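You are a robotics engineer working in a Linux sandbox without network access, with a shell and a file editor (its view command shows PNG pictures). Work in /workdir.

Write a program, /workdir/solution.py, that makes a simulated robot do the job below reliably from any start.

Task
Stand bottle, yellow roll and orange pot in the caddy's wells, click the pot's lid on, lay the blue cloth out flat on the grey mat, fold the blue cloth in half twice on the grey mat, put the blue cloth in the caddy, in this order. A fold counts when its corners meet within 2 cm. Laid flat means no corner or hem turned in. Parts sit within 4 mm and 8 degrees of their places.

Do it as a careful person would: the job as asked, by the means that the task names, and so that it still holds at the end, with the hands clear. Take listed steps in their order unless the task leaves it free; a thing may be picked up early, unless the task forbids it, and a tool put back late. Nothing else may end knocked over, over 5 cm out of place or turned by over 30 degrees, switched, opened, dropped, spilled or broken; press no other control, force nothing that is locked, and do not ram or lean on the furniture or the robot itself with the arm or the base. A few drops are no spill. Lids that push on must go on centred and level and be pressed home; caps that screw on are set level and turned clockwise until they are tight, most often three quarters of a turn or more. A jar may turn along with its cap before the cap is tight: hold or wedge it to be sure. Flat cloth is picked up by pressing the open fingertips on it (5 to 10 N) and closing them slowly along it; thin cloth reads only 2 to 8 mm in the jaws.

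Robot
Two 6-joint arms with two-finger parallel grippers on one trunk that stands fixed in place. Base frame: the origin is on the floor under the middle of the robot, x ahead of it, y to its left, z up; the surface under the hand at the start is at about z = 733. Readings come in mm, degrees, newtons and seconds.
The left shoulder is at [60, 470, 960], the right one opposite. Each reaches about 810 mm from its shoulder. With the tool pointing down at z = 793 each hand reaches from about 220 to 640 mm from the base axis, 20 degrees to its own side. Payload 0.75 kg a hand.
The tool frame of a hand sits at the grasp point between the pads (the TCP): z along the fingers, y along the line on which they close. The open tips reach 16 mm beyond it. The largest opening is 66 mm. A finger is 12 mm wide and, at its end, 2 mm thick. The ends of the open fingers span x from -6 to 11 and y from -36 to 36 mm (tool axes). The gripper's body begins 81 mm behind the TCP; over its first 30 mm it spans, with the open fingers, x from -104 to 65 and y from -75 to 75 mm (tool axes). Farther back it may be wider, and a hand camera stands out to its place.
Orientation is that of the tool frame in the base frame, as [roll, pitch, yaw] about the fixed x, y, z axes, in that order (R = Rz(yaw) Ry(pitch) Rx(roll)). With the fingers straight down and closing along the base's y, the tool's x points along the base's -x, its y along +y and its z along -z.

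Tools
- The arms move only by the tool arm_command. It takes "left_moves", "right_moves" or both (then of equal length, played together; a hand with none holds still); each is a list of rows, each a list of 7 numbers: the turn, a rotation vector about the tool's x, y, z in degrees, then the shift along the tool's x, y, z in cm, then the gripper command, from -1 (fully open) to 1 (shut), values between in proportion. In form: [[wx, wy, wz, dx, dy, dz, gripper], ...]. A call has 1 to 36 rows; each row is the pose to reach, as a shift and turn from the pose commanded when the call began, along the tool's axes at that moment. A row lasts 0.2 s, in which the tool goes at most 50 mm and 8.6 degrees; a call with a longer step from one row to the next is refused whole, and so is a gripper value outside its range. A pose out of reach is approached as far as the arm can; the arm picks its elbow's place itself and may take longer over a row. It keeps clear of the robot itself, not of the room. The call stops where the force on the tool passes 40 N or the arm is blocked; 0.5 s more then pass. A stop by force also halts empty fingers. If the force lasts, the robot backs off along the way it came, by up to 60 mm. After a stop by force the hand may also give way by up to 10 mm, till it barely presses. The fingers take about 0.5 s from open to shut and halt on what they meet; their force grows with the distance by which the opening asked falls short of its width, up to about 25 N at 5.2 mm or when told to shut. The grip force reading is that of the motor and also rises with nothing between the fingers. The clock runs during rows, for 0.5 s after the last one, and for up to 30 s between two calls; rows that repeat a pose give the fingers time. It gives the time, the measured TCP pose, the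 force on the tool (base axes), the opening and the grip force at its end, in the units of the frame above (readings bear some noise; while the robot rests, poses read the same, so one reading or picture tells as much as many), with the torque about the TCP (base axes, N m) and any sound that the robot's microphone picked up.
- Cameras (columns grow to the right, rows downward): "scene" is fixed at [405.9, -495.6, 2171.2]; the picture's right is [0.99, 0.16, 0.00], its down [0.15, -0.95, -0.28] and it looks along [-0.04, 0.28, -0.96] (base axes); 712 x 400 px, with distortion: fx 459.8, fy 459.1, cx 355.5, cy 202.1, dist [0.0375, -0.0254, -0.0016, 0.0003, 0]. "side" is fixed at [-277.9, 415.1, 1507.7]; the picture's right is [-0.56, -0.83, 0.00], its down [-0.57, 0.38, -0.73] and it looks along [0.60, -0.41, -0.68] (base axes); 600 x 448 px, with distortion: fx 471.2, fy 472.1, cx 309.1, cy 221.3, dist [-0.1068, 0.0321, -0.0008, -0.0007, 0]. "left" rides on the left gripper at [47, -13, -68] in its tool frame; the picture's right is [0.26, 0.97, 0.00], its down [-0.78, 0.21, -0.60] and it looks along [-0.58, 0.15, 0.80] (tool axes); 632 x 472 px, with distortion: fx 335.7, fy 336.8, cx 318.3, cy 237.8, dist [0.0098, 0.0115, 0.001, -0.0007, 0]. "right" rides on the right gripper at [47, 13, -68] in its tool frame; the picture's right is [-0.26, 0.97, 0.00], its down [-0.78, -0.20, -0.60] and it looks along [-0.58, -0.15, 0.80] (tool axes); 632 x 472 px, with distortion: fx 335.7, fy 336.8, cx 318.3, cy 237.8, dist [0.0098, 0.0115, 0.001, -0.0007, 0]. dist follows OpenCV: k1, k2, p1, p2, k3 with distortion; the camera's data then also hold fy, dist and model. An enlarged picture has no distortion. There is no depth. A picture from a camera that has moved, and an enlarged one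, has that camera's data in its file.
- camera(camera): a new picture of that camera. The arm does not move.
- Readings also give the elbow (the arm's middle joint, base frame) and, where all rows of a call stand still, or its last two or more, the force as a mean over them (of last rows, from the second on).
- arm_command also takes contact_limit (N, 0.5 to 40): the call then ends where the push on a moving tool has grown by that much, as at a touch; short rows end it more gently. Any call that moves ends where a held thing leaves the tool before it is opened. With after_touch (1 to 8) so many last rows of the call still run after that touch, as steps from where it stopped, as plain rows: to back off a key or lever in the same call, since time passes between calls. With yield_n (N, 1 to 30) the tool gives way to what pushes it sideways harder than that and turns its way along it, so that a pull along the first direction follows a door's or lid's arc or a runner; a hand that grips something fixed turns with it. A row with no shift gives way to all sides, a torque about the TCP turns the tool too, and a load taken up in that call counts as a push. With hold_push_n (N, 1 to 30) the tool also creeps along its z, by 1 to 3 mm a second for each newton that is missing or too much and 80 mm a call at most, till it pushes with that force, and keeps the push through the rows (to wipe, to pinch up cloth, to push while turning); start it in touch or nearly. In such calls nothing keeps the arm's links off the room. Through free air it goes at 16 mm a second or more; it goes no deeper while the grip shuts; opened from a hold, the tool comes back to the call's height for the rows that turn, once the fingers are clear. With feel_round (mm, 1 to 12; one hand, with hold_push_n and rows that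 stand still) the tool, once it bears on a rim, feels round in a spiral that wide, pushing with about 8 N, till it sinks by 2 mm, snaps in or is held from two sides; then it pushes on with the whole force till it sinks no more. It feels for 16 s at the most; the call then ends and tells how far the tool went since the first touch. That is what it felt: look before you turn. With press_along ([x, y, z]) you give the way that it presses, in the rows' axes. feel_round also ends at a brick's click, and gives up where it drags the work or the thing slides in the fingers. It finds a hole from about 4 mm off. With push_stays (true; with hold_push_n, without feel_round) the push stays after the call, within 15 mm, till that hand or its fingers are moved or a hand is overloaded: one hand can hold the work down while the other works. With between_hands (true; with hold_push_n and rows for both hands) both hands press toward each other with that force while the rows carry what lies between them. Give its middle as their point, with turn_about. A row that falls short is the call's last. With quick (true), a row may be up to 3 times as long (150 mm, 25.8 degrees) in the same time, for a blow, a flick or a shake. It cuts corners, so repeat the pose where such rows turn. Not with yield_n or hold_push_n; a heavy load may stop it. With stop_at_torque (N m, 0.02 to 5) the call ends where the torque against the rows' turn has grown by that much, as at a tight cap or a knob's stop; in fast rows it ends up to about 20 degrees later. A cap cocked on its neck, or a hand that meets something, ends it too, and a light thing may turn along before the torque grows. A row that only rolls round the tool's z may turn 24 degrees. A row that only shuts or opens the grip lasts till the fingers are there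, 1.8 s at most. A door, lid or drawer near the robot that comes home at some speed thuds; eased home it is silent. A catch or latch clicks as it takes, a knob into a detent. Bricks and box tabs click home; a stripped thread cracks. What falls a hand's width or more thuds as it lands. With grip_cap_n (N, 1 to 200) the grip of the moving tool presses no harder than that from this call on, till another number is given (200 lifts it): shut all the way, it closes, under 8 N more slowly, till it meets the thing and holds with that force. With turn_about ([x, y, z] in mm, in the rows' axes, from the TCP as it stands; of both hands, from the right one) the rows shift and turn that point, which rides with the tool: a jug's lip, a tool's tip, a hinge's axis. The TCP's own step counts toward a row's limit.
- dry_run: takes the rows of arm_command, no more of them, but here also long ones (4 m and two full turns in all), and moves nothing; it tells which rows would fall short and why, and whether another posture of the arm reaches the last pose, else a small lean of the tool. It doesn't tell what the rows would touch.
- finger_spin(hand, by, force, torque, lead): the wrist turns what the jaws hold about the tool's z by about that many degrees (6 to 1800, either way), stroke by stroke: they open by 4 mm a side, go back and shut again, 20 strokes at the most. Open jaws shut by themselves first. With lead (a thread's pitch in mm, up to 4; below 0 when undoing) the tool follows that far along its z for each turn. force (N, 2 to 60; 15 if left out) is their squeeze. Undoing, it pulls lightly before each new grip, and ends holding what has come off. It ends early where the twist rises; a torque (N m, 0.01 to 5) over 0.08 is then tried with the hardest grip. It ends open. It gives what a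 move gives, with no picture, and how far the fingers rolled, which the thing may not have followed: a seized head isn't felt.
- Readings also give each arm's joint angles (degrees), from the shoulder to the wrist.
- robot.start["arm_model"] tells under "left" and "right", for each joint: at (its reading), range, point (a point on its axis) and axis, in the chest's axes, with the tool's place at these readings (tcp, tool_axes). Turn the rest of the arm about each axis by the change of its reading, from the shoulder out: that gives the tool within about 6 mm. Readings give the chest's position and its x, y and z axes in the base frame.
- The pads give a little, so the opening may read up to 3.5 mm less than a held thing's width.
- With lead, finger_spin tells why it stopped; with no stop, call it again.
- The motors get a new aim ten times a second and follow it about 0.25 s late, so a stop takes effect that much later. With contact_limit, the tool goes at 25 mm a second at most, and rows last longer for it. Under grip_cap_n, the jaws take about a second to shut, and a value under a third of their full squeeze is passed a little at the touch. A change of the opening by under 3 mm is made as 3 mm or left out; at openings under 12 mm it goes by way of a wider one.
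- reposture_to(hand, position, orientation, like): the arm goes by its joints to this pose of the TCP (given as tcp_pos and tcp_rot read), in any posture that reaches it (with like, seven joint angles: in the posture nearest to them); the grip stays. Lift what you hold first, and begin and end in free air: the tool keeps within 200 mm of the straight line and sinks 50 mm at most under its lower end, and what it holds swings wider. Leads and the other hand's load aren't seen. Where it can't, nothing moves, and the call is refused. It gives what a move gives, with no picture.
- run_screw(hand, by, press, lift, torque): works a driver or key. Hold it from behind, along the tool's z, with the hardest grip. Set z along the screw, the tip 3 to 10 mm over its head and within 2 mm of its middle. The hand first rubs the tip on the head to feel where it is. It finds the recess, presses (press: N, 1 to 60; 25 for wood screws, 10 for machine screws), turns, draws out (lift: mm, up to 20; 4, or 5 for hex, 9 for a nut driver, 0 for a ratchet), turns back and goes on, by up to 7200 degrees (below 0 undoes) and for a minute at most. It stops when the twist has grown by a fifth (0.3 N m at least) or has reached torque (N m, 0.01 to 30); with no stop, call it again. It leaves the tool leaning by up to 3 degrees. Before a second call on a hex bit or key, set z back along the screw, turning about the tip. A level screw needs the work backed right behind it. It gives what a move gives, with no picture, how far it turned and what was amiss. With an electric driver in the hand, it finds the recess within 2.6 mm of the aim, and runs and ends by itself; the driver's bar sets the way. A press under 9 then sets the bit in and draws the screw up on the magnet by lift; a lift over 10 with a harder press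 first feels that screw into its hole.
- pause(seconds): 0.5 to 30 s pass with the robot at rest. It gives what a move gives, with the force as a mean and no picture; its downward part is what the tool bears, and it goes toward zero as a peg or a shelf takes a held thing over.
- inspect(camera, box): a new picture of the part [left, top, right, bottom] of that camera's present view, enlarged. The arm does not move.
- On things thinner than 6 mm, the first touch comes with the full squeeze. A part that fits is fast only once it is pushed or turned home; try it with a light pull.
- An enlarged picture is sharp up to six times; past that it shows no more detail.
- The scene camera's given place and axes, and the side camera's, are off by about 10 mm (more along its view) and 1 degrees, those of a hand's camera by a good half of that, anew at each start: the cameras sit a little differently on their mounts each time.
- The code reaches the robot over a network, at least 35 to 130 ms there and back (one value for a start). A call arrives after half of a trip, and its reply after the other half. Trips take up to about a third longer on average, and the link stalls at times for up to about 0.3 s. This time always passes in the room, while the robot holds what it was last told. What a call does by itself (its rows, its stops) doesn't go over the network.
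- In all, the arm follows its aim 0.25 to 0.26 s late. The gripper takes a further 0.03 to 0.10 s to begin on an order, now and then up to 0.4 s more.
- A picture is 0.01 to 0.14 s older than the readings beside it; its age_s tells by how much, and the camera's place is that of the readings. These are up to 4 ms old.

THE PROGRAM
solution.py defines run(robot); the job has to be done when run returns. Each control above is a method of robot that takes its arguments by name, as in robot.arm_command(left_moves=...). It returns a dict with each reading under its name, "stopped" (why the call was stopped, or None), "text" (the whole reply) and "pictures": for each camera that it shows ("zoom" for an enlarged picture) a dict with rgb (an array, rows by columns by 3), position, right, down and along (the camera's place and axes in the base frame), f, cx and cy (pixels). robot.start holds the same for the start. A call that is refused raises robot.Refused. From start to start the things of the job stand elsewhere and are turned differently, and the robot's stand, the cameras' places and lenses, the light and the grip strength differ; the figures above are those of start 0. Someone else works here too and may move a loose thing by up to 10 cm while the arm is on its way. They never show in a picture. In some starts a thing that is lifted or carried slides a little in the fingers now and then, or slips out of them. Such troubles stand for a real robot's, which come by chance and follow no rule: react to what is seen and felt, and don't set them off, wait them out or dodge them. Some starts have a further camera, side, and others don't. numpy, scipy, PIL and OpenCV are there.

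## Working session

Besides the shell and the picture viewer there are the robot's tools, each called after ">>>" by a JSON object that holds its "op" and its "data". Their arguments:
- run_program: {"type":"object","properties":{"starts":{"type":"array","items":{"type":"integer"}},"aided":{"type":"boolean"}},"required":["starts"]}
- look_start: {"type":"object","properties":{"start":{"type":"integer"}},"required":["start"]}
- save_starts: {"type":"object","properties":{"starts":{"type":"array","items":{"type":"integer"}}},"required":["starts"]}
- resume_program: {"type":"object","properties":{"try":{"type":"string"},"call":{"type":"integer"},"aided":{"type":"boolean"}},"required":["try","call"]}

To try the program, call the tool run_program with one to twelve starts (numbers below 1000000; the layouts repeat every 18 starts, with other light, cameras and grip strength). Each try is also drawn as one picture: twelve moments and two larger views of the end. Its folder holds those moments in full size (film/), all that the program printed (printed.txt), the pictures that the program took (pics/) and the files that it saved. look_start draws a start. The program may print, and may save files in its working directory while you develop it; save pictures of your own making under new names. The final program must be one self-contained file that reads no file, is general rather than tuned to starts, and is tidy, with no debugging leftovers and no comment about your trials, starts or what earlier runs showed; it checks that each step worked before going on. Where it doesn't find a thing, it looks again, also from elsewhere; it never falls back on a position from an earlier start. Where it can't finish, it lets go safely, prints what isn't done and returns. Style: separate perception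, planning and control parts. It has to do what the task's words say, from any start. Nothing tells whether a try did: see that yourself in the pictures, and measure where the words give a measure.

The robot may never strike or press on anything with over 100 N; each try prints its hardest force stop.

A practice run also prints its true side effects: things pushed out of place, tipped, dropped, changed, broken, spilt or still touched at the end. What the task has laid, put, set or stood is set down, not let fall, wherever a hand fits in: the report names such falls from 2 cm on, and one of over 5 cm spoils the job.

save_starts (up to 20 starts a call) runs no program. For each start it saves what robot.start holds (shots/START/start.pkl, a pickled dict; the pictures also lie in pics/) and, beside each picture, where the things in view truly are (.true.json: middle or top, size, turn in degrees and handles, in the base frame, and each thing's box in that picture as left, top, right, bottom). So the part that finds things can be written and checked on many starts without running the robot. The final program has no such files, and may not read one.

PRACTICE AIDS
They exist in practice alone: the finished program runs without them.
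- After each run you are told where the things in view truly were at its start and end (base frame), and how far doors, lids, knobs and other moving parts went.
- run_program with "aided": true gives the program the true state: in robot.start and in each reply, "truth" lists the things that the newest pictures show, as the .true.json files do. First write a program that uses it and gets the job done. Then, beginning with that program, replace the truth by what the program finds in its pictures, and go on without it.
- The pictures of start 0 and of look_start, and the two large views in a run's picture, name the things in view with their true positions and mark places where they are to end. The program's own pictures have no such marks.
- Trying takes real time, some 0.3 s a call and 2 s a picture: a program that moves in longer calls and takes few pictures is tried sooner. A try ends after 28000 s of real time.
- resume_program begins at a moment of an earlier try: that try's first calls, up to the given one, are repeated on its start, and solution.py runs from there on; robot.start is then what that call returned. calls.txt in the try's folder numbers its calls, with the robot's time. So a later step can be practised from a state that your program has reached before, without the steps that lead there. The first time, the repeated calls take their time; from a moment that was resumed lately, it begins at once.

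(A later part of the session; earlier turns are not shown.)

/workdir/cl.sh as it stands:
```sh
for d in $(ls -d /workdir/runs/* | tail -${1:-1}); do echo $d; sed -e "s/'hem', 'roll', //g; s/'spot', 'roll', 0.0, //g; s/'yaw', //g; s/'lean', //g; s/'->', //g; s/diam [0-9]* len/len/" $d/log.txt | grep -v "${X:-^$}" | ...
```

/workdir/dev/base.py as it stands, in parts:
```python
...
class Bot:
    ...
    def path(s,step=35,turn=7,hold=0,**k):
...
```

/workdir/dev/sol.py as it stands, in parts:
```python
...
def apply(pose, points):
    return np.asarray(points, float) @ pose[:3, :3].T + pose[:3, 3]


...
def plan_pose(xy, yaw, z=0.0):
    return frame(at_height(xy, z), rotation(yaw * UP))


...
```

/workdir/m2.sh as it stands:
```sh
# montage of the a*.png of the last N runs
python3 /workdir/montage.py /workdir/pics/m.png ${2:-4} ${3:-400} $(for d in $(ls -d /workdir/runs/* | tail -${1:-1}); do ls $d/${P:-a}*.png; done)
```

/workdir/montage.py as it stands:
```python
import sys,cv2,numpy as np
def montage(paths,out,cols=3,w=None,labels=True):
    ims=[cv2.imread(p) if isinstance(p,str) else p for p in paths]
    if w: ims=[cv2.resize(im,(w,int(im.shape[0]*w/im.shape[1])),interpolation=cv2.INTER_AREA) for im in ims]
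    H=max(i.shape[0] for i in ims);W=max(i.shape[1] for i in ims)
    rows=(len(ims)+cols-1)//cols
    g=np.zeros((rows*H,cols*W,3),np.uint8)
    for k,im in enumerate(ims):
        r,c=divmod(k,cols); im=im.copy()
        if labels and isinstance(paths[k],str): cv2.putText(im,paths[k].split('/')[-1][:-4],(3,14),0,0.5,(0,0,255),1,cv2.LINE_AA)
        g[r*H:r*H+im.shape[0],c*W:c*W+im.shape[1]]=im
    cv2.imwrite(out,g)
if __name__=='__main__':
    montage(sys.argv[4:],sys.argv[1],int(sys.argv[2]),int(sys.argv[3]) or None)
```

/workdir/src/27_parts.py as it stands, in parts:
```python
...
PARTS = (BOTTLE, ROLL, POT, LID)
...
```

>>> {"op": "resume_program", "data": {"try": "035_start2", "call": 573, "aided": true}}

```text
start 2: the program ran to its end; ended at 752 s after 43 calls; force stops 0; side effects: none; picture: runs/052_start2/film.png
truly, at the start (base frame, mm): caddy middle [476.0, -285.0, 745.0], turned 93.0 degrees; small cleaner bottle middle [351.0, 305.0, 782.0], turned 11.0 degrees; bag roll middle [495.0, 275.0, 772.0], turned 150.0 degrees; shard pot middle [299.0, 460.0, 760.0], turned 9.0 degrees; shard pot lid middle [477.0, 379.0, 743.0], turned 96.0 degrees; blue cloth middle [643.0, 373.0, 747.0], its own corners [[682.0, 446.0, 731.0], [636.0, 381.0, 731.0], [554.0, 298.0, 731.0], [687.0, 349.0, 731.0]], 20% lying open; grey mat top [475.0, 29.0, 733.0], turned -90.0 degrees; caddy top [511.0, -283.0, 734.0], turned 93.0 degrees
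truly, at the end (base frame, mm): caddy middle [476.0, -283.0, 745.0], turned 92.0 degrees; small cleaner bottle middle [381.0, -357.0, 786.0], turned 50.0 degrees; bag roll middle [376.0, -209.0, 776.0], turned 84.0 degrees; shard pot middle [377.0, -281.0, 764.0], turned -44.0 degrees; shard pot lid middle [377.0, -281.0, 801.0], turned 94.0 degrees; blue cloth middle [381.0, 24.0, 740.0], its own corners [[461.0, -23.0, 734.0], [449.0, -36.0, 739.0], [447.0, -65.0, 736.0], [436.0, -45.0, 742.0]], 25% lying open; grey mat top [475.0, 29.0, 733.0], turned -90.0 degrees; caddy top [511.0, -282.0, 734.0], turned 92.0 degrees; blue tablet carton middle [268.0, -555.0, 738.0], turned 3.0 degrees
```

```bash
cd /workdir; W=260 X="0.97 spread\|LOOK.*diam [0-9]*$" bash cl.sh 2; bash m2.sh 2 6 290
```

```text
/workdir/runs/051_start2
VAR ({'path': ((124, 120), (80, 101), (42, 66), (16, 34)), 'step': 1.4, 'inside': 5}, {'inset': 45, 'depth': 22, 'step': 3, 'press': 10}, {})
  pinched [1.7, 1.4]
  target [[437.0, 186.0], [460.0, -94.0]]
    end [[478, -94, 734], [457, -99, 747], [435, 183, 752], [433, 182, 735]]
  tips [434.  166.9 738.6] [455.2 -98.2 738. ]
LOOK 593 0.5 spread 0.50 len [138. 297. 151. 294.] skew 2 blunt [ 3.  10.1  4.4  1.6] wav 8.8 c [-90.   6.] gaps [ 20. 283. 283. 288. 288.  16.] [[478, -97, 734], [460, -104, 739], [447, 183, 735], [431, 181, 734]]
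saved fold1 at call 593 real 42
  pinched [2.6]
    drawn [[472, -20, 734], [455, -26, 740], [427, 155, 892], [422, 162, 868]]
  target [[462.0, -40.0], [325.0, -49.0]] [475.7 -29.3] -172.5210055747033
    mid [[472, -20, 734], [455, -26, 740], [458, 3, 820], [452, 11, 799]]
    end [[472, -27, 734], [455, -36, 734], [462, -31, 767], [456, -25, 753]]
  tips [430.9 -30.  745.2] want [430.3 -29.2] lean [  9. -13.] 2.4
LOOK 613 0.25 spread 0.24 len [159. 169. 146. 115.] skew 23 blunt [-2.2 10.2  2.   1.7] wav 9.8 c [-88.  -8.] gaps [19. 33. 29. 29. 20. 29.] [[472, -26, 734], [456, -36, 736], [474, -59, 734], [460, -44, 754]]
/workdir/runs/052_start2
VAR ({'path': ((124, 120), (80, 101), (42, 66), (16, 34)), 'step': 1.4, 'inside': 5}, {'inset': 70, 'depth': 22, 'step': 3, 'press': 10}, {})
  pinched [1.7, 1.4]
  target [[436.0, 187.0], [463.0, -93.0]]
    end [[479, -95, 734], [460, -101, 750], [434, 181, 754], [431, 183, 734]]
  tips [434.  165.6 741.3] [457.2 -96.5 740.2]
LOOK 592 0.5 spread 0.50 len [143. 297. 152. 292.] skew 2 blunt [10.4  5.4  5.3  0.5] wav 9.0 c [-89.   4.] gaps [ 21. 278. 283. 292. 296.  19.] [[480, -95, 734], [468, -110, 742], [448, 180, 734], [429, 182, 734]]
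saved fold1 at call 592 real 40
  pinched [3.1]
    drawn [[460, -24, 735], [447, -34, 745], [424, 123, 886], [410, 144, 889]]
  target [[466.0, -41.0], [323.0, -50.0]] [464.2 -34.7] -179.56271548162715
    mid [[460, -24, 734], [447, -34, 746], [446, -22, 807], [427, -9, 808]]
    end [[463, -24, 734], [450, -37, 739], [446, -58, 759], [428, -44, 750]]
  tips [394.7 -29.8 742.3] want [394.1 -29.2] lean [ 5. -8.] 3.1
LOOK 615 0.25 spread 0.25 len [157. 180. 152. 118.] skew 29 blunt [-2.  22.6  0.6  4.6] wav 16.1 c [-95.  -7.] gaps [18. 44. 34. 29. 16. 24.] [[462, -24, 734], [450, -37, 739], [448, -66, 736], [437, -46, 742]]
```

View /workdir/pics/m.png

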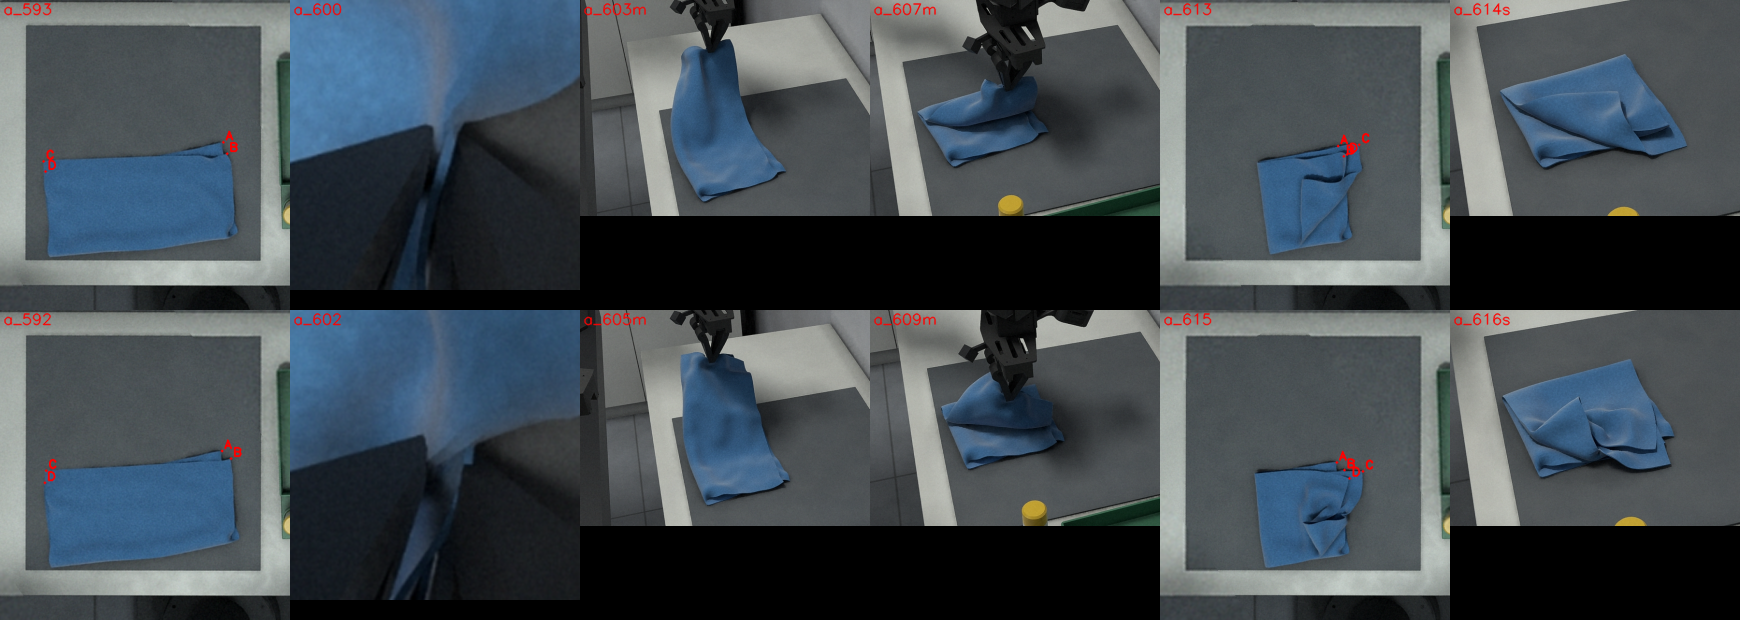

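```bash
cd /workdir; ls shots | tr '\n' ' '; sed -n 1,75p src/27_parts.py; python3 - <<'E'
import json,glob,sys
sys.path.insert(0,'dev'); import numpy as np, sol
from sol import *
for s in range(18):
    f=glob.glob(f'shots/{s}/pics/*scene.true.json')
    if not f: continue
    T=json.load(open(f[0])); T=T if isinstance(T,list) else T.get('things',T)
    m=[t for t in T if t['name']=='grey mat'][0]; c=[t for t in T if t['name']=='caddy'][0]
    if s==0: print(c)
E
```

```text
0 1 10 11 12 13 14 15 16 17 2 3 4 5 6 7 8 9 # =============================================================================
# Perception: bottle, roll, pot, lid and caddy
# =============================================================================

class Band:
    """A stretch of one colour on a round part; with a top, the part's end face belongs to it."""

    def __init__(self, colour, radius, low, high, top_radius=None):
        self.colour, self.radius, self.low, self.high, self.top_radius = colour, radius, low, high, top_radius

    def outline(self, eye):
        """The band's borders as they show from the eye, in the part's own frame."""
        facing = bearing(eye)
        half = math.degrees(math.acos(min(self.radius / max(norm(eye[:2]), 1e-6), 0.999)))
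        if self.colour == "white" and half < 35:
            return Outline.arc(self.radius, self.high, facing - 120, facing + 120, 24)
        near, far = (facing - 0.9 * half, facing + 0.9 * half), (facing + half, facing + 360 - half)
        if self.top_radius and eye[2] > self.high:
            pieces = [Outline.arc(self.top_radius, self.high, *far, 24, (1, 0.5))]
        else:
            pieces = [] if self.colour == "white" else [Outline.arc(self.radius, self.high, *near, 12, (-0.5, 1))]
        foot_shows = eye[2] < self.low < 3
        pieces.append(Outline.arc(self.radius, self.low, *(far if foot_shows else near), 14, (0.7, -0.7)))
        for angle in (facing - half, facing + half):
            side = self.radius * heading(angle)
            pieces.append(Outline.line(at_height(side, self.low), at_height(side, self.high), at_height(side, 0),
                                       int((self.high - self.low) / 3)))
        return Outline.join(pieces)


class Part:
    """A round part. Its frame sits in the middle of its foot, with z along its axis."""

    def __init__(self, name, radius, height, grip_height, grip_width, well, bands, bore=None):
        self.name, self.radius, self.height, self.well = name, radius, height, well
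        self.grip_height, self.grip_width, self.bands, self.bore = grip_height, grip_width, bands, bore

    def outlines(self, pose, eye):
        eye = apply(inverse(pose), eye)
        shapes = [(band.colour, band.outline(eye)) for band in self.bands]
        if self.bore and eye[2] > self.height:
            shapes.append(("shade", Outline.circle(self.height * UP, self.bore, 36)))
        return shapes

    def hull(self, pose):
        return apply(pose, np.concatenate([Outline.arc(self.radius, z, 0, 345, 24).points for z in (0, self.height)]))


BOTTLE = Part("bottle", 20, 104, 58, 40, (-70.5, 98.0), [Band("blue", 11.2, 87.2, 104.3, 10.9), Band("white", 20, 2.5, 75)])
ROLL = Part("roll", 14, 85, 60, 28, (76.4, 98.0), [Band("yellow", 13.7, 67.6, 85, 13.3), Band("yellow", 13.9, 2.1, 37.7)])
POT = Part("pot", 26, 60, 48, 52, (5.7, 98.2), [Band("orange", 26, 1.2, 59.7, 26)], bore=23)
LID = Part("lid", 27, 27, 21, 22, POT.well, [Band("black", 26.75, 8, 11, 26.7)])
PARTS = (BOTTLE, ROLL, POT, LID)

SEEN = 0.55
RIM_Z = 760.0
FLOOR_Z = 734.0
TRAY_CENTRE = np.array([0.0, -35.0])
TRAY_HALF = 95.0


def fit_outlines(view, outlines, pose, spread, reaches, least_seen=0.4):
    """Move a thing till its outlines lie on the picture's edges; returns its pose and each one's share on edges."""
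    x = np.zeros(6)
    scale = view.pixel_size(pose[:3, 3])
    for reach in reaches:
        pixels = max(reach / scale, 2.0)
        shapes = outlines(nudged(pose, x))
        matches = [Matches(view, colour_field(view, colour), shape.moved(nudged(pose, x)), pixels,
                           0.08 if colour == "white" else 0.25, either_way=colour == "white") for colour, shape in shapes]

        def errors(x):
            placed = nudged(pose, x)
            return np.concatenate([m.errors(apply(placed, shape.points)) for m, (_, shape) in zip(matches, shapes)])

{'name': 'caddy', 'centre': [440.0, -356.0, 745.0], 'size': [196.0, 266.0, 30.0], 'yaw': -39.0, 'tilt': 0, 'foot_top_z': [730.0, 760.0], 'box': [317, 241, 425, 347]}
```

```bash
cd /workdir; cat > dev/layouts.py <<'E'
import json,glob,sys
sys.path.insert(0,'/workdir/dev'); import numpy as np
def layouts():
    out=[]
    for s in range(18):
        T=json.load(open(glob.glob(f'/workdir/shots/{s}/pics/*scene.true.json')[0])); T=T if isinstance(T,list) else T.get('things',T)
        m=[t for t in T if t['name']=='grey mat'][0]; c=[t for t in T if t['name']=='caddy'][0]
        out.append((np.array(m['top'][:2]),np.array(c['centre'][:2]),c['yaw']))
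    return out
E
python3 - <<'E'
import sys; sys.path.insert(0,'dev')
from layouts import *; from sol import *
np.set_printoptions(precision=0,suppress=True)
for s,(m,c,y) in enumerate(layouts()):
    P=plan_pose(c,y); print(s,m,'yaw',y,'tray',apply(P,[0,-35,0])[:2],*[(p.name,apply(P,[*p.well,0])[:2]) for p in PARTS[:3]])
E
sed -n 150,236p src/27_parts.py
```

```text
0 [425.  29.] yaw -39.0 tray [ 418. -383.] ('bottle', array([ 447., -235.])) ('roll', array([ 561., -328.])) ('pot', array([ 506., -283.]))
1 [475.  29.] yaw 50.0 tray [ 491. -358.] ('bottle', array([ 344., -327.])) ('roll', array([ 438., -214.])) ('pot', array([ 392., -269.]))
2 [475.  29.] yaw 93.0 tray [ 511. -283.] ('bottle', array([ 382., -361.])) ('roll', array([ 374., -214.])) ('pot', array([ 378., -284.]))
3 [475.  29.] yaw -133.0 tray [ 436. -317.] ('bottle', array([ 582., -356.])) ('roll', array([ 482., -464.])) ('pot', array([ 530., -412.]))
4 [425. -71.] yaw 124.0 tray [ 474. -402.] ('bottle', array([ 403., -535.])) ('roll', array([ 321., -413.])) ('pot', array([ 360., -472.]))
5 [475.  29.] yaw -152.0 tray [ 427. -309.] ('bottle', array([ 551., -393.])) ('roll', array([ 422., -462.])) ('pot', array([ 484., -429.]))
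6 [475.  29.] yaw 7.0 tray [ 492. -337.] ('bottle', array([ 406., -213.])) ('roll', array([ 552., -195.])) ('pot', array([ 482., -204.]))
7 [475.  29.] yaw 107.0 tray [ 483. -369.] ('bottle', array([ 377., -475.])) ('roll', array([ 334., -335.])) ('pot', array([ 354., -402.]))
8 [475.  29.] yaw 37.0 tray [ 536. -363.] ('bottle', array([ 400., -299.])) ('roll', array([ 517., -211.])) ('pot', array([ 460., -253.]))
9 [475.  29.] yaw -6.0 tray [ 381. -340.] ('bottle', array([ 325., -200.])) ('roll', array([ 471., -216.])) ('pot', array([ 401., -208.]))
10 [425. -21.] yaw 177.0 tray [ 451. -322.] ('bottle', array([ 514., -459.])) ('roll', array([ 368., -451.])) ('pot', array([ 438., -455.]))
11 [475.  29.] yaw -69.0 tray [ 423. -313.] ('bottle', array([ 522., -199.])) ('roll', array([ 575., -336.])) ('pot', array([ 550., -270.]))
12 [425. -21.] yaw -75.0 tray [ 387. -369.] ('bottle', array([ 497., -267.])) ('roll', array([ 535., -408.])) ('pot', array([ 517., -340.]))
13 [475. -21.] yaw -179.0 tray [ 366. -315.] ('bottle', array([ 439., -447.])) ('roll', array([ 292., -449.])) ('pot', array([ 363., -448.]))
14 [475.  29.] yaw 112.0 tray [ 534. -377.] ('bottle', array([ 438., -492.])) ('roll', array([ 383., -356.])) ('pot', array([ 409., -422.]))
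15 [475.  29.] yaw 87.0 tray [ 489. -318.] ('bottle', array([ 352., -381.])) ('roll', array([ 360., -235.])) ('pot', array([ 356., -305.]))
16 [525. -21.] yaw -38.0 tray [ 517. -418.] ('bottle', array([ 544., -269.])) ('roll', array([ 660., -360.])) ('pot', array([ 604., -316.]))
17 [475.  29.] yaw -92.0 tray [ 431. -298.] ('bottle', array([ 566., -232.])) ('roll', array([ 561., -379.])) ('pot', array([ 564., -308.]))

def find_part(view, part, low, high, floor, lying=False):
    """How well the part shows within a box of the plan, on ground of height floor(points), and its pose."""
    if part is LID:
        return find_lid(view, low, high, floor)
    places = plan_grid(low, high, 4.0 if lying else 2.5).reshape(-1, 2)
    feet = at_height(places, floor(places))
    if not lying:
        placings = best_placings(view, part, feet, np.tile(UP, (len(feet), 1)))
        share, pose = best_fit(view, part, placings, [8, 8, 0.6, 0.2, 0.2, 1])
        return share, pose if pose is None else frame(pose[:3, 3])
    axes = at_height([heading(angle) for angle in range(0, 360, 12)], 0)
    placings = best_placings(view, part, np.repeat(feet + part.radius * UP, len(axes), 0), np.tile(axes, (len(feet), 1)), 8)
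    return best_fit(view, part, placings, [8, 8, 0.6, 0.3, 0.3, 8])


def find_held(view, part, hand, expected):
    """The pose of a part between the fingers, where it may have slid and swung; None if it doesn't show."""
    spread = [0.5, 0.5, 1.5, 0.1, 0.1, 1] if part is LID else [2, 2, 3, 2, 2, 1]
    share, pose = best_fit(view, part, expected, spread)
    if share < 0.72 and part is not LID:
        swings, heights, offsets = box_points((-80, 80), (part.grip_height - 12, part.height + 12), (-12, 12), 3).T
        axes = -np.stack([np.sin(np.radians(swings)), 0 * swings, np.cos(np.radians(swings))], 1)
        feet = PADS - heights[:, None] * axes + offsets[:, None] * np.cross(axes, [0, 1, 0])
        other = best_fit(view, part, best_placings(view, part, apply(hand, feet), axes @ hand[:3, :3].T, 8), spread)
        if other[0] > share + 0.15:
            share, pose = other
    return pose if share > 0.6 else None


def find_seated(view, part, seat):
    """The pose of a part in its place in the caddy, by what shows of it above the well; or None."""
    def outlines(pose):
        shapes = [(colour, shape.only(shape.points[:, 2] > RIM_Z + 8 - seat[2]))
                  for colour, shape in part.outlines(pose, view.eye)]
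        return [(colour, shape) for colour, shape in shapes if len(shape.points) > 10]
    pose, shares = fit_outlines(view, outlines, frame(seat), [3, 3, 6, 0.3, 0.3, 1], (8, 4, 2, 1.5))
    return pose if np.mean(shares) > SEEN else None


class Caddy:
    """The caddy's frame sits in the middle of its underside, with the wells at its +y end."""

    def __init__(self, pose, stowed=()):
        self.pose, self.stowed = pose, list(stowed)

    def point(self, xy, z=FLOOR_Z):
        return apply(self.pose, at_height(xy, z - TABLE_Z))

    def seat(self, part):
        """Where the part's foot is when it is home."""
        return self.point(part.well, FLOOR_Z + (POT.height - 7 if part is LID else 0))

    def covers(self, xy):
        return np.all(np.abs(apply(inverse(self.pose), at_height(xy, 0))[..., :2]) < (98, 133), -1)

    def outlines(self, pose, eye):
        eye, rim = apply(inverse(pose), eye), RIM_Z - TABLE_Z
        hollows = [Outline.circle(at_height(part.well, rim), part.radius + 0.55, 60)
                   for part in PARTS[:3] if part not in self.stowed]
        hollows.append(Outline.polygon(TRAY_CENTRE + rectangle(TRAY_HALF, TRAY_HALF), rim, 24))
        sides = [Outline.polygon(TRAY_CENTRE + rectangle(TRAY_HALF + 2.4, TRAY_HALF + 2.4), z, 24) for z in (rim, 0)]
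        sides += [Outline.polygon([0, 98] + rectangle(97, 34.6), z, 20) for z in (4.9, 0)]
        seen = [side.only((((eye - side.points) * side.outward).sum(1) > 0) == (k % 2 == 1))
                for k, side in enumerate(sides)]
        border = Outline.join(seen)
        return [("shade", Outline.join(hollows)), ("green", border.only(np.abs(border.points[:, 1] - 63.5) > 1))]

    def fitted(self, view, reaches=(5, 2.5, 1.5), least_seen=0.4):
        """The caddy as the picture shows it, and how well it fits."""
        pose, shares = fit_outlines(view, lambda pose: self.outlines(pose, view.eye), self.pose,
                                    [reaches[0], reaches[0], 0.7, 0.1, 0.1, reaches[0] / 8], reaches, least_seen)
        return Caddy(pose, self.stowed), np.mean(shares)


def find_caddy(view, low, high, stowed=()):
    """The caddy within a box of the plan, or None."""
    green, grid = plan_image(view, colour_field(view, "green"), low, high, 2.0, 745.0)
    labels, count = ndimage.label(ndimage.binary_opening(green > 0.6, iterations=2))
    if not count:
        return None
    blob = grid[labels == 1 + np.bincount(labels.ravel())[1:].argmax()]
    centre, _, angle = cv2.minAreaRect(blob.astype(np.float32))
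    guesses = [plan_pose(centre + shift * heading(angle + turn + 90), angle + turn, TABLE_Z)
               for turn in (0, 90, 180, 270) for shift in (0, 15)]
    caddy, share = max((Caddy(guess, stowed).fitted(view, (12, 6, 3, 1.5)) for guess in guesses), key=lambda fit: fit[1])
    return caddy if share > 0.45 else None
```

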